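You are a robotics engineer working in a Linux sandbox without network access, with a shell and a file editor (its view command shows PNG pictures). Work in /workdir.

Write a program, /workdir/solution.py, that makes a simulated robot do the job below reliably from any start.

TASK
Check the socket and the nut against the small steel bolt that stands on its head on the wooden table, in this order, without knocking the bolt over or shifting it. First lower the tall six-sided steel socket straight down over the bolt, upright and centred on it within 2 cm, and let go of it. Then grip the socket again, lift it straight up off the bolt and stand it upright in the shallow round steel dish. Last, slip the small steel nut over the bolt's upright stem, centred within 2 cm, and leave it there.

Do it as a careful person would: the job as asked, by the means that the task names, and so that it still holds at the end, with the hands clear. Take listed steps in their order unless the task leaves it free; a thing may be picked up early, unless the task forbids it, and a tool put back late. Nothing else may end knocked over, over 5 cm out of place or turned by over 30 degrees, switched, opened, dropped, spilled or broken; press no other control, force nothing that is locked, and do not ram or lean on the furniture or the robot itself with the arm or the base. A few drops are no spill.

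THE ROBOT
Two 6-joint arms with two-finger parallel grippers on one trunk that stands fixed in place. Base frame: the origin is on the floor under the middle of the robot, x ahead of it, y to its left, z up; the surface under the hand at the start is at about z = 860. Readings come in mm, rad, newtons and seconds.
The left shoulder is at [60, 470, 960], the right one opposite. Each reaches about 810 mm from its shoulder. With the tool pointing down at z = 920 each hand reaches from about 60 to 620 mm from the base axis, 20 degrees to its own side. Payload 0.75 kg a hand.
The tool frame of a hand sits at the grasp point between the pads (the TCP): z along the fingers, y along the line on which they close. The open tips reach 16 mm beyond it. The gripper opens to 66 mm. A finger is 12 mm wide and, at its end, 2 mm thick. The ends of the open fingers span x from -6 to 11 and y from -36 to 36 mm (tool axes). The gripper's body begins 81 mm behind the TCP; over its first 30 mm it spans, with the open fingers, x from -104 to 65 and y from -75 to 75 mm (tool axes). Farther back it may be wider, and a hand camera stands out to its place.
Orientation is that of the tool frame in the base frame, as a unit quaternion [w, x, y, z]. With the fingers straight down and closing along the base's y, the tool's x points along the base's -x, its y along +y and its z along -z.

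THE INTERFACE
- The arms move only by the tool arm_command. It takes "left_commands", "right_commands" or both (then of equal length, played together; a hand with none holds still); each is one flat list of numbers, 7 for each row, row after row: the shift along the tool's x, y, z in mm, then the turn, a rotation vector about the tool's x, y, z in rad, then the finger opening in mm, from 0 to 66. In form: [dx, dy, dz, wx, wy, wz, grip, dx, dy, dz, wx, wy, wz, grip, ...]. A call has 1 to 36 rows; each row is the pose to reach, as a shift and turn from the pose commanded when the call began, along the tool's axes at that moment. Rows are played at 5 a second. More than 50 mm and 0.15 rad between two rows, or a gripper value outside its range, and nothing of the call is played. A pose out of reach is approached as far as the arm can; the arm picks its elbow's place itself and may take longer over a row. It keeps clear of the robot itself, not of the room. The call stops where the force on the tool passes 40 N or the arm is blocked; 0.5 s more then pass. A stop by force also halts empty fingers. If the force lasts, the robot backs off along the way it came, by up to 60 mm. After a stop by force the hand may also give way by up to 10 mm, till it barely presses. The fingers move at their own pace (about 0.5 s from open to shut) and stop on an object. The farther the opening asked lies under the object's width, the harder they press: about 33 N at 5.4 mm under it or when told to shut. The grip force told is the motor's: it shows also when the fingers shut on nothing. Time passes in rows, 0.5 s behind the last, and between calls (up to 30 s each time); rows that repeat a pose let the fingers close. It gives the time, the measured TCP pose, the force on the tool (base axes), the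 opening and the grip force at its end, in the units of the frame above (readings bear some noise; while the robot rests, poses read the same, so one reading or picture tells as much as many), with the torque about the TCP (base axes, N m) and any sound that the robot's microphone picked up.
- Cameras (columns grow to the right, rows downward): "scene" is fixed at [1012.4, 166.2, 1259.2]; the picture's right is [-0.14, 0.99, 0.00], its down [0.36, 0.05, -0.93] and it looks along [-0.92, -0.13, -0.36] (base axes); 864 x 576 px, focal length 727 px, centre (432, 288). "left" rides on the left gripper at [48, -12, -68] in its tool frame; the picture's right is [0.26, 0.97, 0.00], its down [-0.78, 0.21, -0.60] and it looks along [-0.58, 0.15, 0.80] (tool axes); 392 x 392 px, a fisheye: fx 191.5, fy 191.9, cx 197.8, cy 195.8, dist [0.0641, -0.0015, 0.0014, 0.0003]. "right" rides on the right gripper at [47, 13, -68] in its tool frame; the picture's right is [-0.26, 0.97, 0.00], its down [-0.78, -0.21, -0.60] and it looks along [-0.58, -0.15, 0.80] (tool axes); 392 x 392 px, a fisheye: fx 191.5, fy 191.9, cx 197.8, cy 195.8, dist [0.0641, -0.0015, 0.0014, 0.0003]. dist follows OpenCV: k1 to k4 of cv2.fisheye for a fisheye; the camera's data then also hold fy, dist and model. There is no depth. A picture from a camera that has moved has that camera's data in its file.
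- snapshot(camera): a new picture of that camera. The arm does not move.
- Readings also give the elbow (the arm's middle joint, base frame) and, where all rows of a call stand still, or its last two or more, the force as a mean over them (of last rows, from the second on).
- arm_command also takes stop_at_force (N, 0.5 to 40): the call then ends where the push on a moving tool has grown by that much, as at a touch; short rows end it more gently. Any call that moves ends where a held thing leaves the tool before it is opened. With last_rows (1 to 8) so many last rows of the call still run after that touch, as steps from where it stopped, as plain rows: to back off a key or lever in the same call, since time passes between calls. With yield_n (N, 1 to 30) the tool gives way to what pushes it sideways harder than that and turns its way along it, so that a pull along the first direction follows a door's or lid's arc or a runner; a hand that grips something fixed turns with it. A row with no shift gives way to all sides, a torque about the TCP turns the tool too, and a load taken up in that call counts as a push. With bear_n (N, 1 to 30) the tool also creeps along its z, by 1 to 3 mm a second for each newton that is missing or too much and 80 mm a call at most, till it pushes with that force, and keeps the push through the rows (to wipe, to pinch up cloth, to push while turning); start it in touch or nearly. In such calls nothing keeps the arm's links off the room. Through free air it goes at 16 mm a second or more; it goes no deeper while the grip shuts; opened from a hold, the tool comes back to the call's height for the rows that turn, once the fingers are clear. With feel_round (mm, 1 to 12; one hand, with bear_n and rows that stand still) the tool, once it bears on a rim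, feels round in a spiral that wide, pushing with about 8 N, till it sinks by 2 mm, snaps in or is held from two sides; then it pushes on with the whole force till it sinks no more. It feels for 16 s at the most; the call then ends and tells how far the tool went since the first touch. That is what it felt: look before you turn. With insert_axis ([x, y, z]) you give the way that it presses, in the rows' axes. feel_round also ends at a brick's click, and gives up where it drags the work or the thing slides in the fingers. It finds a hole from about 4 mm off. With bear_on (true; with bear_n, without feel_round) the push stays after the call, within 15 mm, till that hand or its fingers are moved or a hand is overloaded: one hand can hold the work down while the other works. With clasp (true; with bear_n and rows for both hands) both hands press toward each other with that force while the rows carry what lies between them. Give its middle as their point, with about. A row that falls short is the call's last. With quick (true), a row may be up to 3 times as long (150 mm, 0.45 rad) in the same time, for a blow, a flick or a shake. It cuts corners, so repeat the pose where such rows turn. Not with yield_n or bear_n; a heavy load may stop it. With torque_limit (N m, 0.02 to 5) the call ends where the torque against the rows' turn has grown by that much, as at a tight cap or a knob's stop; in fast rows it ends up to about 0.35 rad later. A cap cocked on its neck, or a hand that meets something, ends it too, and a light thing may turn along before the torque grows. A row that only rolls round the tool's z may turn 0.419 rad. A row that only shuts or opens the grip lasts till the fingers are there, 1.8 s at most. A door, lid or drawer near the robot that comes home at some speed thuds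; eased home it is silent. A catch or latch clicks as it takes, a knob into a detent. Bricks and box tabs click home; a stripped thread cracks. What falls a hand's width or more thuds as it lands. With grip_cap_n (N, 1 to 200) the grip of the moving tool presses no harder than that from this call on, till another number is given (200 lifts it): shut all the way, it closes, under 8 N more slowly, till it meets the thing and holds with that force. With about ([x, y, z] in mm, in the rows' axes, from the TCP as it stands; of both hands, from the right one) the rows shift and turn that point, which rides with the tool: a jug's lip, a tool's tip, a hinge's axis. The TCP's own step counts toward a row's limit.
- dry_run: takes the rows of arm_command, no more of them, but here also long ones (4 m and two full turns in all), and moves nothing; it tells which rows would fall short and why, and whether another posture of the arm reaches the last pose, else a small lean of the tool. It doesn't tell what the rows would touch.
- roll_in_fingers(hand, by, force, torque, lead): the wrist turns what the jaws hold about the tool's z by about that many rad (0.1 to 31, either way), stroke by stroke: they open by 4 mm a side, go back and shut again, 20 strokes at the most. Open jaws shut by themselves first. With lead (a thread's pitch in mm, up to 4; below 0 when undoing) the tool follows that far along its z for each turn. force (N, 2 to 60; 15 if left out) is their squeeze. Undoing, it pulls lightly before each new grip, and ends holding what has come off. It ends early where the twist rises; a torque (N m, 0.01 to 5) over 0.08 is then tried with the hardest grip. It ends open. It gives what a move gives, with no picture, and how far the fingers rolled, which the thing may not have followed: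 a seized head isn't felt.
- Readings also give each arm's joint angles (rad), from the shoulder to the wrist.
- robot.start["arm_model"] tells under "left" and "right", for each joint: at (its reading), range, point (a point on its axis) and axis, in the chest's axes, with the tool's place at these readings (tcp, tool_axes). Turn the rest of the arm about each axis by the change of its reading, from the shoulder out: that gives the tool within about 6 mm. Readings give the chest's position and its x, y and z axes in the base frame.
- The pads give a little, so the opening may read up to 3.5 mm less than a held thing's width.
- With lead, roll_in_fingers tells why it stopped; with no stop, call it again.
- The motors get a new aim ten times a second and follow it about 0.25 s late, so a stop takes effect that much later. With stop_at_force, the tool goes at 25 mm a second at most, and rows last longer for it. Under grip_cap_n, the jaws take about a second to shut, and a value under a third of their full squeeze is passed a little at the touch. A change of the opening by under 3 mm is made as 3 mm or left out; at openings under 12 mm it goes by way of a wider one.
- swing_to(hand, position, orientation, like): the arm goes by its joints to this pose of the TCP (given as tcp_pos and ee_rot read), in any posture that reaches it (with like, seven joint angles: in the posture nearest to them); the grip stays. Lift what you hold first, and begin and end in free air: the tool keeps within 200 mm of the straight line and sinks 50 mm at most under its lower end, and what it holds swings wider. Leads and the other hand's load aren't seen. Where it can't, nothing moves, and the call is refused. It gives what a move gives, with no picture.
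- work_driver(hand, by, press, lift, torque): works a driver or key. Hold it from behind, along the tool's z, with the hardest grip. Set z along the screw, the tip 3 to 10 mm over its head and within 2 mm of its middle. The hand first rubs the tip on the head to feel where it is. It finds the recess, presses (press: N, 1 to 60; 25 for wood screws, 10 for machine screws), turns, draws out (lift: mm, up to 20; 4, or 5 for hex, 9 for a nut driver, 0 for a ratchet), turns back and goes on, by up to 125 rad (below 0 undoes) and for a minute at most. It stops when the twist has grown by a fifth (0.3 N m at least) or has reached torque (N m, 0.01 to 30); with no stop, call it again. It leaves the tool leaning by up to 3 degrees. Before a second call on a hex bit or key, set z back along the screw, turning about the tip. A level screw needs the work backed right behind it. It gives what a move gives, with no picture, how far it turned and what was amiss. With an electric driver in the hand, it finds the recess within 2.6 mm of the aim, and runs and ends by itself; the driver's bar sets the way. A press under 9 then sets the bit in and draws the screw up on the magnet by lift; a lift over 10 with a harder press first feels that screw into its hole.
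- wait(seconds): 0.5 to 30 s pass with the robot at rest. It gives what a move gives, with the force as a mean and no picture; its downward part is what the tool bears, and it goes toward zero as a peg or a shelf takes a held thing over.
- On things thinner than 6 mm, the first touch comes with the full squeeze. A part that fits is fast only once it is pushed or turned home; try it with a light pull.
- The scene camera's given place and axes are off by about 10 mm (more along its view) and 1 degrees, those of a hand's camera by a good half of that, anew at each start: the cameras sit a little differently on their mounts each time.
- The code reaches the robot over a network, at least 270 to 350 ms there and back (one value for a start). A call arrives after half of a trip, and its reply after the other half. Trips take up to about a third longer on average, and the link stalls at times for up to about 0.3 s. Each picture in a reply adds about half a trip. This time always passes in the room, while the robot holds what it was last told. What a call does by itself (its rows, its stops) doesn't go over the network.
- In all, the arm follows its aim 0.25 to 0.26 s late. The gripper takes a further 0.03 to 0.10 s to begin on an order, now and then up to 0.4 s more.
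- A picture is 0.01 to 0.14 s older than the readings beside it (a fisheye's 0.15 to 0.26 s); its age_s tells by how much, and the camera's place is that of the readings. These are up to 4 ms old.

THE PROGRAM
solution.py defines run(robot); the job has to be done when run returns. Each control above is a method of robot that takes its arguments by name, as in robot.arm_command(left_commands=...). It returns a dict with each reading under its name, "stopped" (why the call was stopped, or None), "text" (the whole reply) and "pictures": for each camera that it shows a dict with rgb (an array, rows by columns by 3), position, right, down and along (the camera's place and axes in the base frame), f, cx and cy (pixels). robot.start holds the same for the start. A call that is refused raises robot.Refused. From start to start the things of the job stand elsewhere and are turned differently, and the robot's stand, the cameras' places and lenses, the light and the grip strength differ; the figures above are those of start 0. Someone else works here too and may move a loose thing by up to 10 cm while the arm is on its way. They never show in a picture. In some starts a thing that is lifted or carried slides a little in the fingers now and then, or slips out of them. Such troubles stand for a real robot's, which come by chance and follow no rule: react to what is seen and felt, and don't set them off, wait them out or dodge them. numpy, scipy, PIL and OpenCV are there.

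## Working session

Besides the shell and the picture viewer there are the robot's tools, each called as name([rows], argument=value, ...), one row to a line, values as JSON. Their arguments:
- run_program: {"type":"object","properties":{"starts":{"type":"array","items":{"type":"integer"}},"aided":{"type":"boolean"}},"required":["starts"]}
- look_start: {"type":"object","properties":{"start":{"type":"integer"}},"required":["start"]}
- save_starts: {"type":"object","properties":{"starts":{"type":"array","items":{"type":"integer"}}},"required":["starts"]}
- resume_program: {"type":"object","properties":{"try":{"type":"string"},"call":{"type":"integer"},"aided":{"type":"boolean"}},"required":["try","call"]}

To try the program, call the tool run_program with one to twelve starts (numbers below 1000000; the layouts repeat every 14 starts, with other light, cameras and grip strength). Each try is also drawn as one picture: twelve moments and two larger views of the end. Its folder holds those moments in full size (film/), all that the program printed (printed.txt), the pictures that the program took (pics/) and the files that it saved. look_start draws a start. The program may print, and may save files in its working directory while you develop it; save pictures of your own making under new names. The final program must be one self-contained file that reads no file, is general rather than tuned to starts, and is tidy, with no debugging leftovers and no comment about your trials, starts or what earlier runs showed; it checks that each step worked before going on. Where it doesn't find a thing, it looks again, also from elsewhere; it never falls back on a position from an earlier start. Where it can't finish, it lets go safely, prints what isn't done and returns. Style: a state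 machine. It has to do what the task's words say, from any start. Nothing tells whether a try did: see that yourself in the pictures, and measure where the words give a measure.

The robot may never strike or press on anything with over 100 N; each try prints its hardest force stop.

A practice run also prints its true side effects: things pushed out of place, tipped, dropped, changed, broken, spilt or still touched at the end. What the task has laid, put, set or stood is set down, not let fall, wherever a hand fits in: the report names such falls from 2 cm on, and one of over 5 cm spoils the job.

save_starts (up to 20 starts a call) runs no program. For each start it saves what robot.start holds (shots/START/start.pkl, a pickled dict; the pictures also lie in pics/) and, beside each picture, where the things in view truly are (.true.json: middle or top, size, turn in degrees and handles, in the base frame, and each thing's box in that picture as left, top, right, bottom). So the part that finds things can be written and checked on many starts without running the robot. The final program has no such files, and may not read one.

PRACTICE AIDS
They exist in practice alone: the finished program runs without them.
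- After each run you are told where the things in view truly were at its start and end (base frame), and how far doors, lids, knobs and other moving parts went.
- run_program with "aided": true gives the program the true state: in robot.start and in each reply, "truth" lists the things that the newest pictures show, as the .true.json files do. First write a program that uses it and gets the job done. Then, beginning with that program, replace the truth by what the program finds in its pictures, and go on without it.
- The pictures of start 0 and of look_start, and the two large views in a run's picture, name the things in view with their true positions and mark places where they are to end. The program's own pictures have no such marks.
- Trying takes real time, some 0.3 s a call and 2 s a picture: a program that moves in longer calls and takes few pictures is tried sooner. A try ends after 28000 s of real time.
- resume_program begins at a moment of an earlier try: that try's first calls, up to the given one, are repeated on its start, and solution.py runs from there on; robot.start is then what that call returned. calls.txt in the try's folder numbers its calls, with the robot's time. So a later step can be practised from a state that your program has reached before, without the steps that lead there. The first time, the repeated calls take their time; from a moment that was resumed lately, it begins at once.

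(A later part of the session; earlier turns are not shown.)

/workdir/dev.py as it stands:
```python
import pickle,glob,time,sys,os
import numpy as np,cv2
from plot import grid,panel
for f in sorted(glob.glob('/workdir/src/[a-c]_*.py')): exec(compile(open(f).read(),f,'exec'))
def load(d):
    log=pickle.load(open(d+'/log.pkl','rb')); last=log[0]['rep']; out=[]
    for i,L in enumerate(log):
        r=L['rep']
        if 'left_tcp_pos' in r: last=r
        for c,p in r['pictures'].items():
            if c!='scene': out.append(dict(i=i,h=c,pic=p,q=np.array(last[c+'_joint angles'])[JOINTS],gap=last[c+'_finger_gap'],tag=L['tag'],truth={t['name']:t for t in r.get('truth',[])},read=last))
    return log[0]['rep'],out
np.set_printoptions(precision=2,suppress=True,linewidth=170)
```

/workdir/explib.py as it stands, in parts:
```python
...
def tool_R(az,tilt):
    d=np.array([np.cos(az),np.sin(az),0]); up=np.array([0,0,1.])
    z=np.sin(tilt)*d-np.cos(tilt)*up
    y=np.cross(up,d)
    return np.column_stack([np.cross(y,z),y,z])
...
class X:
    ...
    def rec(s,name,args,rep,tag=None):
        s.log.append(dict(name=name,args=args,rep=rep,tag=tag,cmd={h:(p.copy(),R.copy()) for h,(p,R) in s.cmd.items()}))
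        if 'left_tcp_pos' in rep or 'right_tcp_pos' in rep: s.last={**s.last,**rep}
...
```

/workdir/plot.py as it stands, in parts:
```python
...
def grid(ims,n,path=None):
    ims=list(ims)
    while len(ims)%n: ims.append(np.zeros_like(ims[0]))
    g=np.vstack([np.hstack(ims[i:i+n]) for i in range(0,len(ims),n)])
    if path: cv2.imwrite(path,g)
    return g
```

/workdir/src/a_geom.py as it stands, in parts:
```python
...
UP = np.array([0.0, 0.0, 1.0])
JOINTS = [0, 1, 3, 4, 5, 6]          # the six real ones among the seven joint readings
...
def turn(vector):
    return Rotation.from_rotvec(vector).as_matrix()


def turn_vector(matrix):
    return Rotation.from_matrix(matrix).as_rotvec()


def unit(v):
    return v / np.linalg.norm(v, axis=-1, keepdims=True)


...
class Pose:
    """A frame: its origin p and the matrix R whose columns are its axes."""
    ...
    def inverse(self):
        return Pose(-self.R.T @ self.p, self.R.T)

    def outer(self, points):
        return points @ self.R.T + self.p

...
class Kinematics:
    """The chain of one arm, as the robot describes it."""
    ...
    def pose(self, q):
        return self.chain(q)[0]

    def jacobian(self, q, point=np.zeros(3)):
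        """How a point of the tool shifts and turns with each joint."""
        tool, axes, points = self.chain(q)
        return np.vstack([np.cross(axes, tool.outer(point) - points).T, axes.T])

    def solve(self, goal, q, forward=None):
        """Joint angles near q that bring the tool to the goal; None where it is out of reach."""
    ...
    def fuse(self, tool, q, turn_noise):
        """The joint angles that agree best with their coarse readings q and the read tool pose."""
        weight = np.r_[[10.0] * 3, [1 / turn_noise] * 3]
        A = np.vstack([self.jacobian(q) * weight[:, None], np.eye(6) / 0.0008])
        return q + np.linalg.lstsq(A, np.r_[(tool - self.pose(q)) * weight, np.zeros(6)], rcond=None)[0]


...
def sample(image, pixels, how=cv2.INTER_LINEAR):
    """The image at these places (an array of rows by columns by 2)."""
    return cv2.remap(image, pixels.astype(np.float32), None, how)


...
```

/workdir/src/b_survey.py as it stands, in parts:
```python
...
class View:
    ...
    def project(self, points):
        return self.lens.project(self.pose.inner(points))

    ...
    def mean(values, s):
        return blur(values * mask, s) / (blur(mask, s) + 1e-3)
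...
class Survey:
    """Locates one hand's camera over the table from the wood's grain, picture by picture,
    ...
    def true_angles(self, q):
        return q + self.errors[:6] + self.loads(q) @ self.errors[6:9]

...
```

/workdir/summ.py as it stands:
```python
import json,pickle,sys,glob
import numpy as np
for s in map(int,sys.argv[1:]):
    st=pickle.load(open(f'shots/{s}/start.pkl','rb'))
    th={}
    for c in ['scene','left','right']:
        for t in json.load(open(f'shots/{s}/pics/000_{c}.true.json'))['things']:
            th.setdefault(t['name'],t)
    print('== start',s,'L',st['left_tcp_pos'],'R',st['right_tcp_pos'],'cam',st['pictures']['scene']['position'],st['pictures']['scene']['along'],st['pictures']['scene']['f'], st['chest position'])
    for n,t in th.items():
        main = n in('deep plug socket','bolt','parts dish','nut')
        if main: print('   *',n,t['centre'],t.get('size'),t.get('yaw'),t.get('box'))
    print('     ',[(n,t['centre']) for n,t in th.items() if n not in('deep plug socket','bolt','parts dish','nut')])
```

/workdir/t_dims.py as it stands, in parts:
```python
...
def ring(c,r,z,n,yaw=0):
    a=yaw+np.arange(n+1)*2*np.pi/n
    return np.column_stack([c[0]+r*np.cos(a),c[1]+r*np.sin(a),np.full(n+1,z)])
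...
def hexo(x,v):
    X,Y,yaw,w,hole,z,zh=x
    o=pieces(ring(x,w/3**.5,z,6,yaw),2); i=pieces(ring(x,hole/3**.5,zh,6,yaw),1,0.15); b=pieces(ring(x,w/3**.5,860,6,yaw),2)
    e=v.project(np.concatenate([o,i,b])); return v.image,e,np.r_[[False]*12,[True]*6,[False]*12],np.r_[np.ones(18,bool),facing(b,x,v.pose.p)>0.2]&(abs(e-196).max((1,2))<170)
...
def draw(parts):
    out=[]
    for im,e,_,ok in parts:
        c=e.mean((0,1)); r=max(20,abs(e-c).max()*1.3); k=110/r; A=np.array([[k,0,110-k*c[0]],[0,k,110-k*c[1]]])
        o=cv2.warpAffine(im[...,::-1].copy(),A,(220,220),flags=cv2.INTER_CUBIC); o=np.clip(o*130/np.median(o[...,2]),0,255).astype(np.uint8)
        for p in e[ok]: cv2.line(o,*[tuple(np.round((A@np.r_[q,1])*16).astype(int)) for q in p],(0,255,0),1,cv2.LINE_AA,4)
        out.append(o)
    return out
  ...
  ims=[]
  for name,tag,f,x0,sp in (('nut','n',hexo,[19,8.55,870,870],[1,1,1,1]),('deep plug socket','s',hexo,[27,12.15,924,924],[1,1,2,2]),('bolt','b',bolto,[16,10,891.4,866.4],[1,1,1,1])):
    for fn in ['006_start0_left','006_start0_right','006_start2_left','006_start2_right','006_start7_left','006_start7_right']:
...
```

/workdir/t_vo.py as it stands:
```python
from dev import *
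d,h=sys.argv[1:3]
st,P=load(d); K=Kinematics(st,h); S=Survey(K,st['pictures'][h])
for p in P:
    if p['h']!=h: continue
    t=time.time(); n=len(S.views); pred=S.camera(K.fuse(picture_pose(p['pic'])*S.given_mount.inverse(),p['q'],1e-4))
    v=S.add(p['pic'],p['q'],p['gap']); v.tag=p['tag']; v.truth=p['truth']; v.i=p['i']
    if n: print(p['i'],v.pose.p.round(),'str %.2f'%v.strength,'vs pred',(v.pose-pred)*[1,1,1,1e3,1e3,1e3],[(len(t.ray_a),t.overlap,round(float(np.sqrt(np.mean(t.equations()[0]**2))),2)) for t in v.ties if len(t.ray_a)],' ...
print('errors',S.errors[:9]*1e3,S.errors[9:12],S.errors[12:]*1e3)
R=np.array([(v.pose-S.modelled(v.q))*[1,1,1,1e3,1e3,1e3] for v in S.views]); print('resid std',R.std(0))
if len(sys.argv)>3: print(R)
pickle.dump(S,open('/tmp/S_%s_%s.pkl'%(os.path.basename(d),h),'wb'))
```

```bash
cd /workdir && sed -i 's/i=pieces(ring(x,hole\/3\*\*.5,zh,6,yaw),1,0.15)/i=pieces(ring(x,hole\/3**.5,zh,6,yaw)[::-1],1,0.15)/; s/\[16,10,891.4,866.4\]/[13.5,8,891.2,866]/' t_dims.py && python3 t_dims.py | cut -c1-200; python3 summ.py 0 | head -6
```

```text
nut 0_left xy-truth [15.89  7.83] yaw 0.5 [ 18.93   9.23 869.62 869.84] sd [0.05 0.07 0.02 0.09 0.07 0.15 0.14] met 0.79 per view [-0.04 -0.04] [ 0.05 -0.06] [-0.05  0.1 ] [-0.03 -0.07]
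nut 0_right xy-truth [2.54 3.35] yaw -7.1 [ 19.98   7.94 869.42 869.47] sd [0.06 0.08 0.01 0.06 0.07 0.28 0.29] met 0.91 per view [ 0.07 -0.05] [ 0.09 -0.09] [ 0.09 -0.09] [-0.03  0.03]
nut 2_left xy-truth [-13.14  -4.53] yaw 13.0 [ 18.41   8.65 870.21 870.07] sd [0.07 0.13 0.03 0.14 0.13 0.14 0.12] met 0.84 per view [ 0.09 -0.15] [-0.07  0.09] [0.07 0.06] [-0.03  0.07]
nut 2_right xy-truth [-4.6  -1.56] yaw -12.1 [ 19.55   8.73 869.95 870.03] sd [0.07 0.06 0.01 0.06 0.07 0.24 0.25] met 0.98 per view [0.1  0.02] [-0.02 -0.04] [-0.07 -0.02] [0.01 0.04]
nut 7_left xy-truth [-3.28 -3.07] yaw 15.9 [ 19.27   9.01 869.56 869.71] sd [0.06 0.08 0.02 0.11 0.09 0.17 0.16] met 0.81 per view [-0.01 -0.05] [-0.23 -0.24] [0.14 0.09] [ 0.15 -0.  ]
nut 7_right xy-truth [-2.93  3.55] yaw 24.2 [ 19.5    8.65 869.51 869.7 ] sd [0.06 0.06 0.01 0.06 0.07 0.22 0.24] met 0.95 per view [ 0.03 -0.04] [0.   0.04] [-0.01  0.02] [-0.04 -0.02]
deep p 0_left xy-truth [9.4  8.97] yaw 3.9 [ 27.58  12.3  923.45 924.02] sd [0.09 0.05 0.01 0.08 0.06 0.19 0.18] met 0.73 per view [ 0.04 -0.07] [ 0.09 -0.01] [0.11 0.14] [-0.05  0.09]
deep p 2_left xy-truth [-11.38  -2.77] yaw 28.7 [ 26.82  11.79 924.45 924.59] sd [0.04 0.06 0.01 0.05 0.08 0.12 0.13] met 1.00 per view [0.03 0.06] [-0.12 -0.04] [ 0.03 -0.02] [0.11 0.02]
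deep p 7_left xy-truth [-2.14 -2.43] yaw 12.9 [ 27.55  12.19 924.31 924.32] sd [0.06 0.06 0.01 0.06 0.08 0.14 0.16] met 0.96 per view [-0.01 -0.05] [-0.24  0.04] [0.04 0.21] [ 0.04 -0.11]
bolt 0_left xy-truth [ 8.36 11.67] yaw 7.2 [ 10.74   4.32 891.11 863.14] sd [0.09 0.06 0.04 0.12 0.07 0.21 0.34] met 0.61 per view [ 0.14 -0.41] [-0.11  0.25] [-0.05 -0.06] [-0.02  0.  ]
bolt 0_right xy-truth [1.97 4.32] yaw -12.0 [ 14.75   8.03 890.81 862.19] sd [0.07 0.07 0.03 0.12 0.06 0.22 0.33] met 0.82 per view [-0.06 -0.25] [0.03 0.23] [0.05 0.03] [-0.01 -0.02]
bolt 2_left xy-truth [-11.14  -3.48] yaw 17.0 [ 12.19   7.48 892.07 865.75] sd [0.06 0.11 0.04 0.18 0.09 0.2  0.21] met 0.79 per view [-0.22  0.08] [-0.21 -0.16] [-0.02 -0.12] [0.27 0.48]
bolt 2_right xy-truth [-4.48 -0.86] yaw 13.6 [ 13.22   7.87 890.9  866.44] sd [0.05 0.07 0.03 0.1  0.05 0.15 0.22] met 0.79 per view [-0.14 -0.17] [0.01 0.12] [ 0.11 -0.02] [0.01 0.01]
bolt 7_left xy-truth [-1.89 -4.55] yaw -17.5 [ 13.24   7.65 890.4  865.04] sd [0.08 0.09 0.03 0.15 0.08 0.13 0.15] met 0.76 per view [-0.19  0.65] [0.24 0.36] [-0.15 -0.23] [ 0.08 -0.01]
bolt 7_right xy-truth [-3.69  3.9 ] yaw -8.4 [ 13.83   7.71 891.76 867.94] sd [0.06 0.06 0.02 0.09 0.05 0.14 0.19] met 0.87 per view [0.06 0.09] [ 0.03 -0.04] [-0.2   0.04] [-0.12  0.07]
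== start 0 L [305.6, 179.9, 1098.7] R [277.5, -86.2, 1095.9] cam [1012.4  166.2 1259.2] [-0.9229 -0.133  -0.3614] 726.6 [-0.2, -0.2, 959.9]
   * deep plug socket [301.0, 215.0, 892.0] [32.0, 27.0, 64.0] -7.0 [550, 358, 583, 425]
   * bolt [346.0, -11.0, 876.0] [18.0, 16.0, 32.0] -15.0 [342, 395, 357, 426]
   * parts dish [477.0, 74.0, 873.0] [112.0, 109.0, 26.0] -150.0 [340, 448, 470, 542]
   * nut [255.0, -118.0, 865.0] [22.0, 19.0, 10.0] -74.0 [273, 365, 291, 381]
      [('mixing cup', [300.0, -250.0, 911.0]), ('two-cycle oil bottle cap', [500.0, -250.0, 1004.0]), ('two-cycle oil bottle', [500.0, -250.0, 935.0]), ('shop rag', [302.0, -322.0, 865.0]), ('stir stick', [240.0, -380.0, 863.0]), ('rubber stamp', [620.0, 250.0, 899.0]), ('coolant overflow tank', [610.0, -130.0, 920.0]), ('service card', [600.0, 350.0, 861.0]), ('mixing fuel bottle cap', [450.0, -460.0, 1004.0])]
```

View /workdir/pics/a.png

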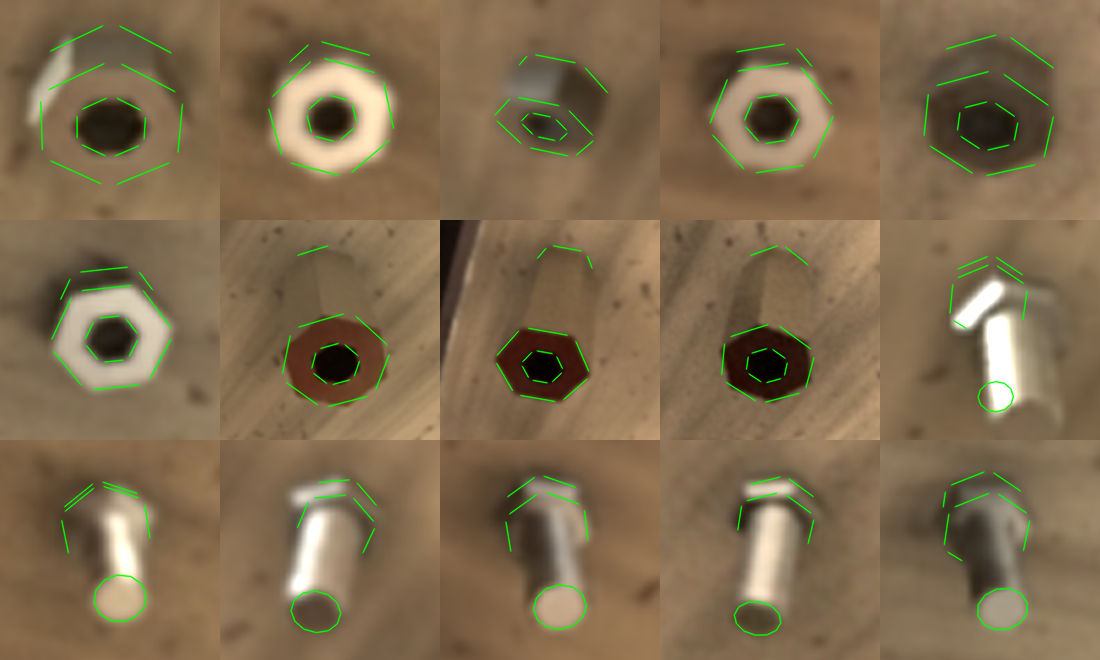

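```bash
cd /workdir && python3 t_vo.py runs/003_start0 left | tail -1; python3 t_vo.py runs/007_start0 left | tail -1;  rm pics/a.png; python3 - <<'E'
from dev import *
ims=[]
S=pickle.load(open('/tmp/S_003_start0_left.pkl','rb'))
b=np.array([346+13.,-11+9,876])
def virtual(V,v0,c,half=17,n=480):
    z=unit(c-v0.pose.p); x=unit(np.cross(z,UP)); y=np.cross(z,x); s=np.linspace(-half,half,n); X,Y=np.meshgrid(s,s)
    P=c+X[...,None]*x+Y[...,None]*y
    return np.clip(np.mean([sample(np.exp(v.colour)-8,v.project(P),cv2.INTER_LANCZOS4) for v in V],0),0,255).astype(np.uint8)[...,::-1]
ims.append(virtual(S.views[2:3],S.views[2],b,22)); ims.append(virtual(S.views[4:5],S.views[4],b,22)); ims.append(virtual(S.views[-6:],S.views[-3],b,22))
grid(ims,3,'pics/a.png')
E
```

```text
resid std [0.09 0.09 0.1  0.17 0.38 0.21]
resid std [0.07 0.09 0.07 0.05 0.29 0.15]
```

View /workdir/pics/a.png

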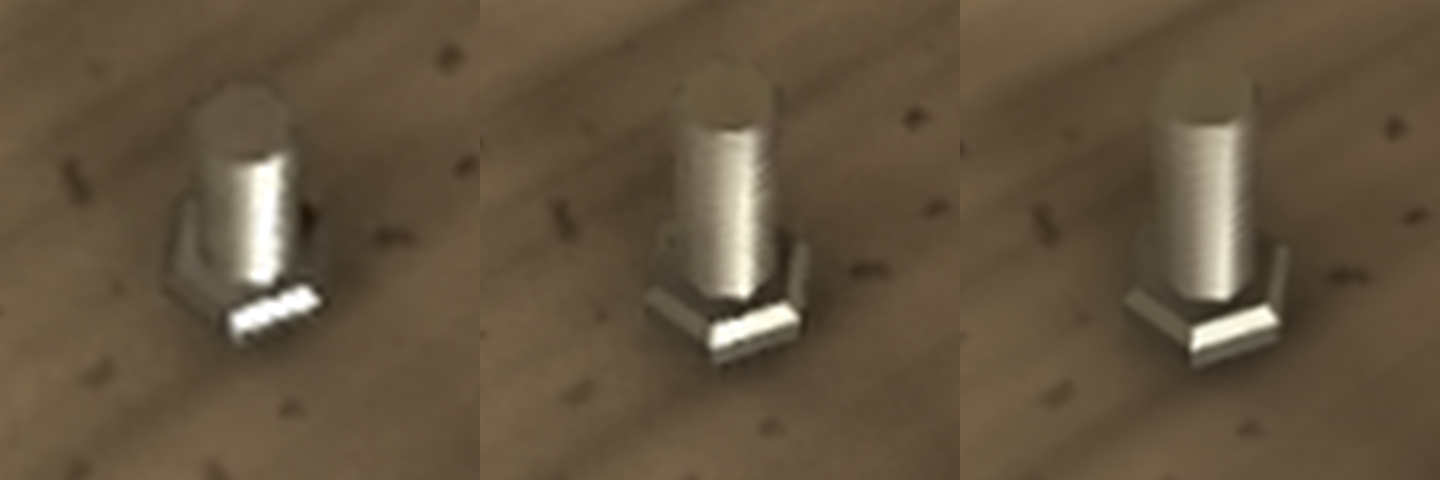

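```bash
cd /workdir
cat > src/d_arm.py <<'E'


# ---------------------------------------------------------------- moving one arm

class Trouble(Exception):
    """A step did not work."""


class Arm:
    """Moves one hand to true poses over the table.

    Friction makes each joint rest up to `play` short of its aim, about a mean `lag`.
    Both are tracked from the readings and put onto the aims beforehand."""

    PLAY = np.array([4.0, 15.0, 6.0, 2.5, 4.0, 4.0]) / 1000
    LAG = np.array([0.0, -6.0, 0.0, 0.0, 0.0, 0.0]) / 1000

    def __init__(self, robot, hand):
        self.robot, self.hand = robot, hand
        self.kin = Kinematics(robot.start, hand)
        self.survey = Survey(self.kin, robot.start["pictures"][hand])
        self.read(robot.start)
        self.aim, self.grip = self.q.copy(), 66.0
        self.friction = np.column_stack([self.LAG, self.PLAY])
        self.doubt = np.array([np.diag([0.004, play / 4]) ** 2 for play in self.PLAY])

    def read(self, reply):
        w, x, y, z = reply[self.hand + "_ee_rot"]
        tool = Pose(reply[self.hand + "_tcp_pos"], Rotation.from_quat([x, y, z, w]).as_matrix())
        self.q = self.kin.fuse(tool, np.array(reply[self.hand + "_joint angles"])[JOINTS], 0.0008)
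        self.gap = reply[self.hand + "_finger_gap"]

    def tool(self):
        return self.survey.tool(self.q)

    def angles_for(self, goal, near=None):
        return self.kin.solve(goal, self.q if near is None else near, self.survey.tool)

    def send(self, aims, **options):
        """Plays rows that take the motors' aims through these joint angles."""
        start = self.kin.pose(self.aim).inverse()
        rows = []
        for aim in aims:
            step = start * self.kin.pose(aim)
            rows += [*step.p, *turn_vector(step.R), self.grip]
        reply = self.robot.arm_command(**{self.hand + "_commands": [float(v) for v in rows]}, **options)
        self.read(reply)
        self.aim = aims[-1]
        if reply["stopped"]:
            self.aim = self.q + self.friction[:, 0]
            raise Trouble(f"the {self.hand} arm was stopped: {reply['stopped']}")

    def follow(self, path, rest=True):
        """Takes the joints along the path, and learns their friction from where they end."""
        lag, play = self.friction.T
        before, aims = self.q, []
        for last, q in zip([before] + path, path):
            side = np.clip((q - last) / (0.08 * play), -1, 1)
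            aims.append(q + lag + side * play)
        push = aims[-1]
        self.send(aims + [push] * 2 + [path[-1] + lag] * rest)
        moved = self.q - before
        self.doubt[:, 0, 0] += (0.0003 ** 2 + (0.03 * np.linalg.norm(moved)) ** 2)
        for j in np.flatnonzero(abs(side) == 1):
            row = np.array([1.0, side[j]])
            surprise = push[j] - self.q[j] - row @ self.friction[j]
            if surprise * side[j] > 0 or abs(moved[j]) > 0.15 * play[j]:
                gain = self.doubt[j] @ row / (row @ self.doubt[j] @ row + 0.0004 ** 2)
                self.friction[j] += gain * surprise
                self.doubt[j] -= np.outer(gain, row @ self.doubt[j])
        self.friction[:, 1] = np.clip(self.friction[:, 1], self.PLAY / 3, self.PLAY * 2)

    def travel(self, goal, pace=30.0):
        """Goes to the goal in a straight line, `pace` mm a row, easing in and out."""
        start = self.tool()
        way = goal - start
        count = int(1.5 * max(np.linalg.norm(way[:3]) / pace, np.linalg.norm(way[3:]) / 0.1)) + 1
        path, q = [], self.q
        for share in np.arange(1, count + 1) / count:
            q = self.angles_for(start + way * share * share * (3 - 2 * share), q)
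            if q is None:
                raise Trouble(f"the {self.hand} hand cannot reach {goal.p.round()}")
            path.append(q)
        for first in range(0, count, 32):
            self.follow(path[first:first + 32])

    def nudge(self, shift, joints=(0, 1, 4), rest=False):
        """Shifts the tool a little by just three joints, while friction holds the others."""
        J = self.kin.jacobian(self.survey.true_angles(self.q))[:3, joints]
        q = self.q.copy()
        q[list(joints)] += np.linalg.solve(J, shift)
        self.follow([q], rest)

    def snapshot(self):
        return self.robot.snapshot(camera=self.hand)["pictures"][self.hand]


def pointing(azimuth, lean):
    """The tool's axes with the fingers down, leaning by `lean` toward the azimuth, and closing across it."""
    return turn(UP * azimuth) @ turn([0.0, np.pi - lean, 0.0])
E
cat > src/rec.py <<'E'


class Recorder:
    def __init__(s, robot):
        s.r, s.start, s.Refused, s.tag = robot, robot.start, robot.Refused, None
        s.log = [dict(name='start', args={}, rep=robot.start, tag=None)]
        s.known = {}; s.see(robot.start)
    def see(s, rep):
        for t in rep.get('truth', []): s.known[t['name']] = t
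    def __getattr__(s, name):
        def call(**kw):
            rep = getattr(s.r, name)(**kw); s.log.append(dict(name=name, args=kw, rep=rep, tag=s.tag)); s.see(rep); return rep
        return call
    def save(s):
        import pickle
        pickle.dump(s.log, open('log.pkl', 'wb'))
np.set_printoptions(precision=2, suppress=True, linewidth=200)
E
cat > exp10.py <<'E'
def run(robot):
    robot=Recorder(robot)
    try: go(robot)
    finally: robot.save()
def go(robot):
    A={h:Arm(robot,h) for h in('left','right')}
    C=lambda n:np.array(robot.known[n]['centre'],float)
    def az(a,p): d=p-a.kin.shoulder; return np.arctan2(d[1],d[0])
    def place(a,p,lean=0.1,da=0,cam=False):
        for l in np.arange(lean,1.0,0.04):
            R=pointing(az(a,p)+da,l); P=Pose(p-(R@a.survey.given_mount.p if cam else 0),R)
            q=a.angles_for(P)
            if q is not None and a.angles_for(P+np.r_[unit((p-a.kin.shoulder))*12]) is not None: return P
    def park(a): a.travel(Pose([200,330*np.sign(a.kin.shoulder[1]),1130],pointing(-0.8*np.sign(a.kin.shoulder[1]),0.2)))
    def snap(a,tag): robot.tag=tag; a.snapshot(); robot.tag=None
    def test(a,P):
        a.travel(P); d=unit((P.p-a.kin.shoulder)*[1,1,0]); B=np.array([d,np.cross(UP,d),UP])
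        e=lambda g:(B@(a.tool().p-g)).round(1)
        print('TEST',a.hand,'r',np.linalg.norm((P.p-a.kin.shoulder)[:2]).round(),'arrive',e(P.p),a.friction.T*1000)
        s='full  '
        for k in range(3): a.follow([a.angles_for(P)]); s+=str(e(P.p))
        print(s); g=P.p.copy()
        for name,dz,n in(('hold',0,3),('down',-1.5,10),('up',2,5),('down',-1,8)):
            s=name+' '
            for k in range(n):
                g=g+UP*dz; a.nudge(g-a.tool().p); s+=str(e(g))
            print(s)
        print(a.friction.T*1000)
    park(A['right']); a=A['left']
    for p,l in(((300,200,1090),0.1),((300,110,1070),0.15),((310,0,1070),0.2),((400,30,1070),0.4),((430,140,1070),0.4)):
        a.travel(place(a,np.array(p,float),l,0.5)); snap(a,'survey')
    b=C('bolt'); s=C('deep plug socket')
    a.travel(place(a,np.r_[s[:2],1030])); a.travel(place(a,np.r_[s[:2],975])); snap(a,'s')
    a.travel(place(a,np.r_[b[:2],1000])); snap(a,'b')
    a.travel(place(a,np.r_[b[:2],955])); snap(a,'b')
    test(a,place(a,np.r_[b[:2],985]))
    a.travel(a.tool()+UP*80); park(a); a=A['right']; n=C('nut')
    for p,l in(((300,-170,1090),0.1),((310,-80,1070),0.15),((360,0,1070),0.3)):
        a.travel(place(a,np.array(p,float),l,-0.5)); snap(a,'survey')
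    a.travel(place(a,np.r_[n[:2],1030]))
    a.travel(place(a,np.r_[n[:2],985])); snap(a,'n')
    a.travel(place(a,np.r_[b[:2],990]))
    if np.linalg.norm((b-a.kin.shoulder)[:2])<700:
        d=unit((b-a.kin.shoulder)*[1,1,0]); l=np.cross(UP,d)
        for o in(d*15+l*30,d*15-l*30,d*0):
            a.travel(place(a,np.r_[b[:2],955]+o)); snap(a,'b')
        test(a,place(a,np.r_[b[:2],975]))
E
cat src/a_geom.py src/a_gfit.py src/b_survey.py src/d_arm.py src/rec.py exp10.py > solution.py; python3 -c "
exec(open('solution.py').read())
print(pointing(0,0),pointing(0.5,0.3))
from explib import tool_R; print(tool_R(0.5,0.3))"
```

```text
[[-1.  0.  0.]
 [ 0.  1.  0.]
 [-0.  0. -1.]] [[-0.84 -0.48  0.26]
 [-0.46  0.88  0.14]
 [-0.3   0.   -0.96]]
[[-0.84 -0.48  0.26]
 [-0.46  0.88  0.14]
 [-0.3   0.   -0.96]]
```

run_program(starts=[1,3,4], aided=true)

```text
start 1: the program crashed; ended at 141 s after 86 calls; force stops 1, the hardest at 40 N; side effects: none; picture: runs/010_start1/film.png
truly, at the start (base frame, mm): deep plug socket middle [290.0, 157.0, 892.0], turned -98.0 degrees; bolt middle [343.0, 87.0, 876.0], turned -98.0 degrees; parts dish middle [474.0, 79.0, 873.0], turned 16.0 degrees; nut middle [300.0, -4.0, 865.0], turned -152.0 degrees; mixing cup middle [300.0, -200.0, 911.0], turned -90.0 degrees; two-cycle oil bottle cap middle [500.0, -200.0, 1004.0], turned -90.0 degrees; shop rag middle [302.0, -272.0, 865.0], its own corners [[343.0, -258.0, 861.0], [337.0, -255.0, 862.0], [327.0, -253.0, 861.0], [333.0, -223.0, 865.0]], 33% lying open; two-cycle oil bottle middle [500.0, -200.0, 935.0], turned -90.0 degrees; stir stick middle [240.0, -330.0, 863.0], turned -90.0 degrees; coolant overflow tank middle [610.0, -80.0, 920.0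], turned -90.0 degrees; coolant bottle cap middle [560.0, -310.0, 1004.0], turned -90.0 degrees; mixing fuel bottle cap middle [450.0, -410.0, 1004.0], turned -90.0 degrees; coolant bottle middle [560.0, -310.0, 935.0], turned -90.0 degrees; mixing fuel bottle middle [450.0, -410.0, 935.0], turned -90.0 degrees
truly, at the end (base frame, mm): deep plug socket middle [290.0, 157.0, 892.0], turned -98.0 degrees; bolt middle [343.0, 87.0, 876.0], turned -98.0 degrees; parts dish middle [474.0, 79.0, 873.0], turned 16.0 degrees; nut middle [300.0, -4.0, 865.0], turned -152.0 degrees; mixing cup middle [300.0, -200.0, 911.0], turned -90.0 degrees; coolant overflow tank middle [610.0, -80.0, 920.0], turned -90.0 degrees; two-cycle oil bottle middle [500.0, -200.0, 935.0], turned -90.0 degrees; two-cycle oil bottle cap middle [500.0, -200.0, 1004.0], turned -90.0 degrees; rubber stamp middle [620.0, 300.0, 899.0], turned -180.0 degrees; shop rag middle [302.0, -272.0, 865.0], its own corners [[343.0, -258.0, 861.0], [337.0, -255.0, 862.0], [327.0, -253.0, 861.0], [333.0, -223.0, 865.0]], 33% lying open; service card middle [600.0, 400.0, 861.0], turned -180.0 degrees; coolant bottle middle [560.0, -310.0, 935.0], turned -90.0 degrees; coolant bottle cap middle [560.0, -310.0, 1004.0], turned -90.0 degrees
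TEST left r 476.0 arrive [-1.4 -1.7 -3.9] [[ -0.76 -13.86  -0.56  -0.56  -0.25  -1.81]
 [  3.42  17.13   8.43   2.5    4.49   3.9 ]]
full  [1.  1.4 0.7][-0.5 -0.5 -0.9][0.4 0.3 1. ]
hold [-1.1  0.   0.8][ 0.3 -0.1 -0.4][ 0.4  0.5 -0.3]
down [ 0.  -0.5  1.3][-0.3 -0.2  0.1][ 0.5 -0.  -1.2][0.4 0.1 0.2][-0.6 -0.1  1.2][ 0.9 -0.  -0.2][-0.5 -0.1  0.9][-0.4  0.1 -1.5][ 0.9 -0.1  0.1][-0.7 -0.   1.5]
up [ 0.   0.1 -0.3][-0.3  0.2  0.1][-0.2 -0.2 -1.4][-0.   0.2 -0.3][ 0.9 -0.6  0.3]
down [-0.1  0.5  1.3][-0.2  0.3  1.1][ 0.2 -0.   0. ][-0.3  0.  -0.9][-0.4 -0.1 -0.1][ 0.8 -0.4  0.2][ 0.3 -0.3 -0.4][ 0.  -0.3  0.3]
[[  0.15 -12.24   3.28   0.69   1.51   0.48]
 [  1.69  19.06   6.87   2.28   3.66   2.56]]
TEST right r 625.0 arrive [ 0.  -0.9  3.1] [[  0.34 -12.04   2.61   2.32  -2.32  -1.28]
 [  2.8   18.15   6.81   2.43   3.73   3.76]]
full  [-1.   0.1  2.6][-0.1  0.2  0.5][ 0.8 -1.  -3. ]
hold [-0.6  0.4 -2.3][ 1.5  0.2 -1.4][-1.   0.2 -0.4]
down [  1.8  -0.2 -12.8][-1.1  2.  -6.4][ 2.3  0.8 -0.6][0.7 0.5 0. ][-0.   0.6  1.2][-0.1  0.5  2.7][ 0.  -0.4  0.3][0.7 1.6 0.3][0.6 0.1 1.5][-1.2 -0.3  2.5]
Traceback (most recent call last):
  File "solution.py", line 570, in run
    try: go(robot)
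         ~~^^^^^^^
  File "solution.py", line 614, in go
    test(a,place(a,np.r_[b[:2],975]))
    ~~~~^^^^^^^^^^^^^^^^^^^^^^^^^^^^^
  File "solution.py", line 593, in test
    g=g+UP*dz; a.nudge(g-a.tool().p); s+=str(e(g))
               ~~~~~~~^^^^^^^^^^^^^^
  File "solution.py", line 542, in nudge
    self.follow([q], rest)
    ~~~~~~~~~~~^^^^^^^^^^^
  File "solution.py", line 511, in follow
    self.send(aims + [push] * 2 + [path[-1] + lag] * rest)
    ~~~~~~~~~^^^^^^^^^^^^^^^^^^^^^^^^^^^^^^^^^^^^^^^^^^^^^
  File "solution.py", line 501, in send
    raise Trouble(f"the {self.hand} arm was stopped: {reply['stopped']}")
<run_path>.Trouble: the right arm was stopped: stopped in row 2 (right hand): the force on the tool passed its limit at 40 N (the readings are from after the stop); the commanded pose is now the measured one

start 3: the program crashed; ended at 78 s after 48 calls; force stops 0; side effects: none; picture: runs/010_start3/film.png
truly, at the start (base frame, mm): deep plug socket middle [292.0, 88.0, 892.0], turned -92.0 degrees; bolt middle [409.0, -2.0, 876.0], turned -141.0 degrees; parts dish middle [603.0, 54.0, 873.0], turned 128.0 degrees; nut middle [292.0, -113.0, 865.0], turned 87.0 degrees; mixing cup middle [350.0, -250.0, 911.0], turned -90.0 degrees; shop rag middle [352.0, -322.0, 865.0], its own corners [[393.0, -308.0, 861.0], [387.0, -305.0, 862.0], [377.0, -303.0, 861.0], [383.0, -273.0, 865.0]], 33% lying open; two-cycle oil bottle cap middle [550.0, -250.0, 1004.0], turned -90.0 degrees; stir stick middle [290.0, -380.0, 863.0], turned -90.0 degrees; two-cycle oil bottle middle [550.0, -250.0, 935.0], turned -90.0 degrees; mixing fuel bottle cap middle [500.0, -460.0, 1004.0], turned -90.0 degrees; coolant overflow tank middle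 [660.0, -130.0, 920.0], turned -90.0 degrees; coolant bottle cap middle [610.0, -360.0, 1004.0], turned -90.0 degrees; mixing fuel bottle middle [500.0, -460.0, 935.0], turned -90.0 degrees; coolant bottle middle [610.0, -360.0, 935.0], turned -90.0 degrees
truly, at the end (base frame, mm): deep plug socket middle [292.0, 88.0, 892.0], turned -92.0 degrees; bolt middle [409.0, -2.0, 876.0], turned -141.0 degrees; parts dish middle [603.0, 54.0, 873.0], turned 128.0 degrees; nut middle [292.0, -113.0, 865.0], turned 87.0 degrees; mixing cup middle [350.0, -250.0, 911.0], turned -90.0 degrees; stir stick middle [290.0, -380.0, 863.0], turned -90.0 degrees; two-cycle oil bottle cap middle [550.0, -250.0, 1004.0], turned -90.0 degrees; two-cycle oil bottle middle [550.0, -250.0, 935.0], turned -90.0 degrees; coolant overflow tank middle [660.0, -130.0, 920.0], turned -90.0 degrees; shop rag middle [352.0, -322.0, 865.0], its own corners [[393.0, -308.0, 861.0], [387.0, -305.0, 862.0], [377.0, -303.0, 861.0], [383.0, -273.0, 865.0]], 33% lying open; mixing fuel bottle cap middle [500.0, -460.0, 1004.0], turned -90.0 degrees; rubber stamp middle [670.0, 250.0, 899.0], turned -180.0 degrees; mixing fuel bottle middle [500.0, -460.0, 935.0], turned -90.0 degrees; coolant bottle cap middle [610.0, -360.0, 1004.0], turned -90.0 degrees; coolant bottle middle [610.0, -360.0, 935.0], turned -90.0 degrees; service card middle [650.0, 350.0, 861.0], turned -180.0 degrees
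TEST left r 587.0 arrive [ 0.8  0.6 -8.2] [[  1.85 -26.67  12.75   0.68  -7.48  -0.5 ]
 [  2.89  23.16   6.83   2.51   4.01   3.91]]
full  [ 0.1 -1.9  5.2][-1.3  0.2  0.7][ 1.3  0.6 -1.5]
hold [-0.  -1.1 -2.9][-0.1 -0.5 -1.9][0.2 0.9 0.7]
down [-1.1  0.4 -0.5][-1.1 -0.3 -3.1][ 0.2  0.7 -1.5][ 0.4 -0.1 -0.2][-1.  -0.5 -2.1][ 2.4  0.4 -0.4][ 0.  -0.1  3.1][ 1.  -0.2  1.3][-2.   0.  -2.8][-1.8  0.1  1.6]
up [ 1.2 -0.   0.8][ 0.1  0.3 -0.8][-1.  -0.1 -2.2][ 0.1 -0.   1.9][-1.9 -0.3 -2.6]
down [-1.  -0.3 -1.5][ 0.6  0.7 -2.2][-1.1 -1.1 -2.2][-1.6 -0.5 -0.8][-0.3 -0.1 -0.2][-0.2 -0.2 -0.1][-0.8  0.3 -3. ][-2.   0.3 -0.8]
[[  0.14 -19.13  27.74  -0.98  -6.64   1.05]
 [  2.11  21.92   2.     2.03   2.9    3.91]]
Traceback (most recent call last):
  File "solution.py", line 570, in run
    try: go(robot)
         ~~^^^^^^^
  File "solution.py", line 604, in go
    a.travel(a.tool()+UP*80); park(a); a=A['right']; n=C('nut')
    ~~~~~~~~^^^^^^^^^^^^^^^^
  File "solution.py", line 532, in travel
    raise Trouble(f"the {self.hand} hand cannot reach {goal.p.round()}")
<run_path>.Trouble: the left hand cannot reach [ 408.   -0. 1051.]

start 4: the program crashed; ended at 36 s after 20 calls; force stops 1, the hardest at 40 N; side effects: none; picture: runs/010_start4/film.png
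truly, at the start (base frame, mm): deep plug socket middle [356.0, 108.0, 892.0], turned 36.0 degrees; bolt middle [419.0, -63.0, 876.0], turned -125.0 degrees; parts dish middle [561.0, 67.0, 873.0], turned 17.0 degrees; nut middle [358.0, -134.0, 865.0], turned -174.0 degrees; mixing cup middle [350.0, -250.0, 911.0], turned -90.0 degrees; shop rag middle [352.0, -322.0, 865.0], its own corners [[393.0, -308.0, 861.0], [387.0, -305.0, 862.0], [377.0, -303.0, 861.0], [383.0, -273.0, 865.0]], 33% lying open; two-cycle oil bottle cap middle [550.0, -250.0, 1004.0], turned -90.0 degrees; stir stick middle [290.0, -380.0, 863.0], turned -90.0 degrees; two-cycle oil bottle middle [550.0, -250.0, 935.0], turned -90.0 degrees; mixing fuel bottle cap middle [500.0, -460.0, 1004.0], turned -90.0 degrees; coolant overflow tank middle [660.0, -130.0, 920.0], turned -90.0 degrees; coolant bottle cap middle [610.0, -360.0, 1004.0], turned -90.0 degrees; mixing fuel bottle middle [500.0, -460.0, 935.0], turned -90.0 degrees
truly, at the end (base frame, mm): deep plug socket middle [356.0, 108.0, 892.0], turned 36.0 degrees; bolt middle [419.0, -63.0, 876.0], turned -125.0 degrees; parts dish middle [561.0, 67.0, 873.0], turned 17.0 degrees; nut middle [358.0, -134.0, 865.0], turned -174.0 degrees; mixing cup middle [350.0, -250.0, 911.0], turned -90.0 degrees; two-cycle oil bottle cap middle [550.0, -250.0, 1004.0], turned -90.0 degrees; two-cycle oil bottle middle [550.0, -250.0, 935.0], turned -90.0 degrees; coolant overflow tank middle [660.0, -130.0, 920.0], turned -90.0 degrees; stir stick middle [290.0, -380.0, 863.0], turned -90.0 degrees; shop rag middle [352.0, -322.0, 865.0], its own corners [[393.0, -308.0, 861.0], [387.0, -305.0, 862.0], [377.0, -303.0, 861.0], [383.0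, -273.0, 865.0]], 33% lying open; coolant bottle cap middle [610.0, -360.0, 1004.0], turned -90.0 degrees; mixing fuel bottle cap middle [500.0, -460.0, 1004.0], turned -90.0 degrees; coolant bottle middle [610.0, -360.0, 935.0], turned -90.0 degrees; mixing fuel bottle middle [500.0, -460.0, 935.0], turned -90.0 degrees; rubber stamp middle [670.0, 250.0, 899.0], turned -180.0 degrees
TEST left r 643.0 arrive [ -1.2  -1.4 -12.4] [[  0.29 -26.29  20.83  -2.44 -13.24   0.4 ]
 [  2.79  24.71   5.62   2.5    3.89   3.05]]
Traceback (most recent call last):
  File "solution.py", line 570, in run
    try: go(robot)
         ~~^^^^^^^
  File "solution.py", line 603, in go
    test(a,place(a,np.r_[b[:2],985]))
    ~~~~^^^^^^^^^^^^^^^^^^^^^^^^^^^^^
  File "solution.py", line 588, in test
    for k in range(3): a.follow([a.angles_for(P)]); s+=str(e(P.p))
                       ~~~~~~~~^^^^^^^^^^^^^^^^^^^
  File "solution.py", line 511, in follow
    self.send(aims + [push] * 2 + [path[-1] + lag] * rest)
    ~~~~~~~~~^^^^^^^^^^^^^^^^^^^^^^^^^^^^^^^^^^^^^^^^^^^^^
  File "solution.py", line 501, in send
    raise Trouble(f"the {self.hand} arm was stopped: {reply['stopped']}")
<run_path>.Trouble: the left arm was stopped: stopped in row 2 (left hand): the force on the tool passed its limit at 40 N (the readings are from after the stop); the commanded pose is now the measured one
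```

```bash
cd /workdir
cat > an5.py <<'E'
from dev import *
def joints(d,h):
    log=pickle.load(open(d+'/log.pkl','rb')); st=log[0]['rep']; K=Kinematics(st,h)
    def rd(r):
        w,x,y,z=r[h+'_ee_rot']; return K.fuse(Pose(r[h+'_tcp_pos'],Rotation.from_quat([x,y,z,w]).as_matrix()),np.array(r[h+'_joint angles'])[JOINTS],0.0008)
    q=rd(st); cmd=K.pose(q); out=[]
    for i,L in enumerate(log[1:],1):
        if h+'_tcp_pos' not in L['rep']: continue
        rows=L['args'].get(h+'_commands'); aims=[]
        q=rd(L['rep'])
        if rows:
            rows=np.reshape(rows,(-1,7)); P=[cmd*Pose(r[:3],turn(r[3:6])) for r in rows]; cmd=P[-1]; aims=[K.solve(p,q) for p in P[-2:]]
        if L['name']=='swing_to':
            w,x,y,z=L['args']['orientation']; cmd=Pose(L['args']['position'],Rotation.from_quat([x,y,z,w]).as_matrix())
        out.append(dict(i=i,t=L['rep']['time_s'],q=q,aim=K.solve(cmd,q),aims=aims,F=np.array(L['rep'].get(h+'_mean force',L['rep'][h+'_force'])),M=np.array(L['rep'][h+'_moment']),tag=L['tag'],name=L['name']))
    return K,out
if __name__=='__main__':
    K,O=joints(sys.argv[1],sys.argv[2]); a,b=map(int,sys.argv[3:5]); np.set_printoptions(precision=1,formatter={'float':lambda x:'%5.1f'%x})
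    for p,o in zip(O,O[1:]):
        if a<=o['i']<=b:
            J=K.jacobian(o['q']); tau=J.T@np.r_[o['F']/1000,o['M']]
            print(o['i'],'%.1f'%o['t'],'daim',(o['aim']-p['aim'])*1e3,'dq',(o['q']-p['q'])*1e3,'aim-q',(o['aim']-o['q'])*1e3,'tau*10',tau*10)
    print(O[-1]['q'],K.at)
E
python3 an5.py runs/010_start1 left 22 50
```

```text
22 38.4 daim [ -0.3   0.0  -0.8   0.0   0.0  -1.3] dq [ -0.4  -0.8  -4.9  -2.9   1.2  -7.9] aim-q [  0.4 -14.8   4.9   1.3  -2.0   2.9] tau*10 [ -1.6  -0.5 -14.0   0.3 -11.8   0.0]
23 39.8 daim [  2.7  19.3  -1.6  -0.6   8.4  -2.5] dq [  0.2  -0.2   0.5   0.6   6.9   1.4] aim-q [  2.9   4.7   2.8   0.0  -0.5  -0.9] tau*10 [ -3.8  -1.9  17.0  -1.9  11.6  -0.6]
24 41.2 daim [ -1.0   1.8   0.5   0.6 -12.2   1.4] dq [  0.7   3.3  -0.8  -1.0  -5.6  -0.9] aim-q [  1.2   3.2   4.1   1.7  -7.1   1.4] tau*10 [ -0.6  -2.8  15.2  -0.5  16.1  -0.2]
25 42.6 daim [ -2.9 -29.6  -0.8  -1.0   9.2  -0.9] dq [ -2.1  -0.2  -0.1   2.1  -0.2  -0.9] aim-q [  0.3 -26.2   3.4  -1.4   2.3   1.4] tau*10 [  2.5  13.6  -0.3   0.3  -9.7   0.4]
26 44.2 daim [  4.4  32.4  -0.1   2.1   1.6  -0.9] dq [  2.4   0.1  -0.5  -1.0   2.2   0.8] aim-q [  2.3   6.1   3.7   1.7   1.7  -0.4] tau*10 [ -5.5  -9.6  -2.5  -0.9   4.4   0.2]
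27 45.6 daim [ -4.1   5.0  -0.5  -1.0   0.9   0.8] dq [ -0.5   5.8  -0.4  -0.3   2.8  -0.6] aim-q [ -1.3   5.3   3.7   1.0  -0.2   1.1] tau*10 [  3.9  -6.2  15.0   1.8  13.9   0.1]
28 47.0 daim [ -0.2   3.3  -0.4  -0.3  -8.6  -0.6] dq [ -0.4   5.9  -0.2  -0.1  -3.0  -0.2] aim-q [ -1.2   2.7   3.5   0.8  -5.8   0.7] tau*10 [  3.0   3.9  26.7   0.3  22.4   0.1]
29 48.4 daim [  1.6  -8.5  -0.2  -0.1   9.6  -0.2] dq [ -0.2  -0.7   1.6   0.1  -1.5  -0.1] aim-q [  0.7  -5.1   1.7   0.6   5.3   0.6] tau*10 [  0.3  -2.5   0.5  -0.4   0.0  -0.1]
30 49.8 daim [  2.0  12.3   1.6   0.1   0.6  -0.1] dq [  0.6   1.1  -0.3  -0.7   5.1   1.4] aim-q [  2.0   6.2   3.6   1.4   0.8  -0.9] tau*10 [ -3.2  -9.8   3.9  -1.4   5.2  -0.4]
31 51.2 daim [ -3.6   4.9  -0.3  -0.7  -9.3   1.4] dq [ -0.3   7.3  -1.6   0.3  -4.5  -0.1] aim-q [ -1.3   3.8   4.9   0.3  -4.0   0.6] tau*10 [  1.5  -2.7  18.6  -0.3  18.6   0.0]
32 52.6 daim [  0.9   3.1  -1.6   0.3  11.6  -0.1] dq [  0.2  -0.3   1.2  -0.4   5.2   0.1] aim-q [ -0.7   7.1   2.0   1.0   2.4   0.4] tau*10 [ -0.3  -6.2   7.8  -0.3   6.5  -0.2]
33 54.1 daim [ -0.8   4.0   1.3  -0.4  -9.5   0.1] dq [ -0.4   8.7  -0.6   0.3   0.8  -0.2] aim-q [ -1.1   2.4   3.9   0.4  -7.9   0.7] tau*10 [  1.6   5.2  36.2   0.8  26.3   0.1]
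34 55.5 daim [  3.0 -17.3  -0.6   0.3  -0.9  -0.2] dq [  0.5  -0.2  -0.0  -0.3  -6.6   0.3] aim-q [  1.4 -14.7   3.3   1.0  -2.3   0.2] tau*10 [ -2.4  -1.8 -18.1  -2.1 -11.2  -0.5]
35 57.0 daim [ -3.1  21.8  -0.0  -0.3  10.8   0.3] dq [ -0.2   0.4  -0.6  -0.1   8.7  -0.1] aim-q [ -1.5   6.7   3.9   0.8  -0.1   0.6] tau*10 [  1.0   1.7  24.3   0.7  16.0   0.3]
36 58.5 daim [  0.9 -31.2  -0.6  -0.1  -9.4  -0.1] dq [ -0.4  -0.2  -0.1   0.5  -3.3   0.6] aim-q [ -0.1 -24.3   3.4   0.2  -6.2  -0.1] tau*10 [  1.0  14.1   1.3   0.8  -5.3   0.5]
37 59.9 daim [  2.4 -10.9  -0.1   0.5   1.8   0.6] dq [  0.4  -5.2   0.1  -1.9   1.2  -0.5] aim-q [  1.8 -30.0   3.2   2.6  -5.6   1.0] tau*10 [ -1.1  22.7  -5.0   0.3 -12.4  -0.4]
38 61.4 daim [  0.6  -3.9   0.1  -1.9  -2.4  -0.5] dq [  0.6  -1.3   0.4   0.6  -1.4   2.1] aim-q [  1.8 -32.7   2.8   0.1  -6.6  -1.7] tau*10 [ -2.4  23.0  -2.8  -0.2 -14.0  -0.1]
39 62.9 daim [ -3.8  -6.0   0.4   0.6  -1.1   2.1] dq [ -1.3  -6.0  -0.8   1.5  -0.1  -1.8] aim-q [ -0.8 -32.7   4.1  -0.8  -7.6   2.2] tau*10 [  3.4  14.2 -19.8   2.4 -19.8   0.1]
40 64.3 daim [  3.4  -4.4  -0.8   1.5  -0.1  -1.8] dq [  0.9  -5.2  -0.1   1.9  -4.8   2.2] aim-q [  1.7 -31.9   3.4  -1.2  -2.9  -1.7] tau*10 [  0.6  15.7 -18.2  -0.9 -19.2  -0.8]
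41 65.7 daim [ -4.5  39.1  -0.1   1.9  10.3   2.2] dq [ -2.2  -0.1  -0.1  -0.5   4.9  -1.0] aim-q [ -0.6   7.3   3.3   1.2   2.5   1.5] tau*10 [  1.8 -11.0  -1.2   0.7   1.8  -0.0]
42 67.3 daim [  4.0   4.1  -0.1  -0.5  -3.9  -1.0] dq [  0.6   2.2   0.4  -0.1   0.2   0.7] aim-q [  2.8   9.1   2.9   0.8  -1.6  -0.3] tau*10 [ -2.4 -11.5   1.4  -1.1   7.0  -0.3]
43 68.8 daim [  0.3   3.3   0.4  -0.1  -3.7   0.7] dq [  0.4   4.5  -0.2   0.6  -1.6   0.1] aim-q [  2.8   7.9   3.4   0.1  -3.7   0.3] tau*10 [ -2.2 -14.5  -2.0  -1.2   8.3  -0.3]
44 70.2 daim [ -2.5   2.1  -0.2   0.6   8.4   0.1] dq [  0.0   3.9   0.0  -0.4   3.1   0.0] aim-q [  0.2   6.2   3.2   1.1   1.5   0.4] tau*10 [ -1.1  -6.3  10.7  -0.2   9.2  -0.1]
45 71.8 daim [  1.7 -14.7   0.0  -0.4  -8.1   0.0] dq [  0.4   0.5  -0.1  -0.5   0.7   0.2] aim-q [  1.6  -9.1   3.4   1.2  -7.3   0.2] tau*10 [ -3.2   1.0   6.2  -0.3   5.6  -0.0]
46 73.2 daim [ -2.2  17.9  -0.1  -0.5  -1.1   0.2] dq [  0.4   1.2   0.6   1.0  -6.9   0.1] aim-q [ -1.0   7.6   2.7  -0.3  -1.5   0.4] tau*10 [  1.2 -15.6  -4.5   1.1   4.5   0.0]
47 74.7 daim [ -0.5   2.1   0.6   1.0   9.3   0.1] dq [ -0.2   3.4  -0.3  -0.1   3.0  -0.1] aim-q [ -1.3   6.4   3.6   0.8   4.9   0.6] tau*10 [ -0.2  -9.9   5.6   0.0   7.4  -0.2]
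48 76.1 daim [ -0.5  -1.7  -0.3  -0.1   1.2  -0.1] dq [  0.1   0.0   1.1  -0.4   0.2   0.1] aim-q [ -1.8   4.7   2.2   1.1   5.8   0.4] tau*10 [  0.1  -9.7   1.3   0.0   3.0  -0.1]
49 78.7 daim [  2.0 -22.7 -257.4  -0.4 260.0   0.1] dq [  0.3  -2.4 -259.5   0.0 270.0   0.2] aim-q [ -0.1 -15.6   4.2   0.7  -4.2   0.3] tau*10 [ -0.6  -5.6 -23.0  -1.1 -15.2  -0.1]
50 83.1 daim [-153.4 -1001.9 817.7   3.6  46.9 -16.0] dq [-158.0 -1031.0 824.2   8.3  40.9 -16.9] aim-q [  4.4  13.5  -2.3  -4.0   1.8   1.2] tau*10 [ -4.3  -2.1 -15.4  -3.7  -2.7  -0.2]
[  0.8  -0.7   1.9   0.0   1.7  -0.0] [  0.9  -0.1   1.3   0.0   1.9   0.9]
```

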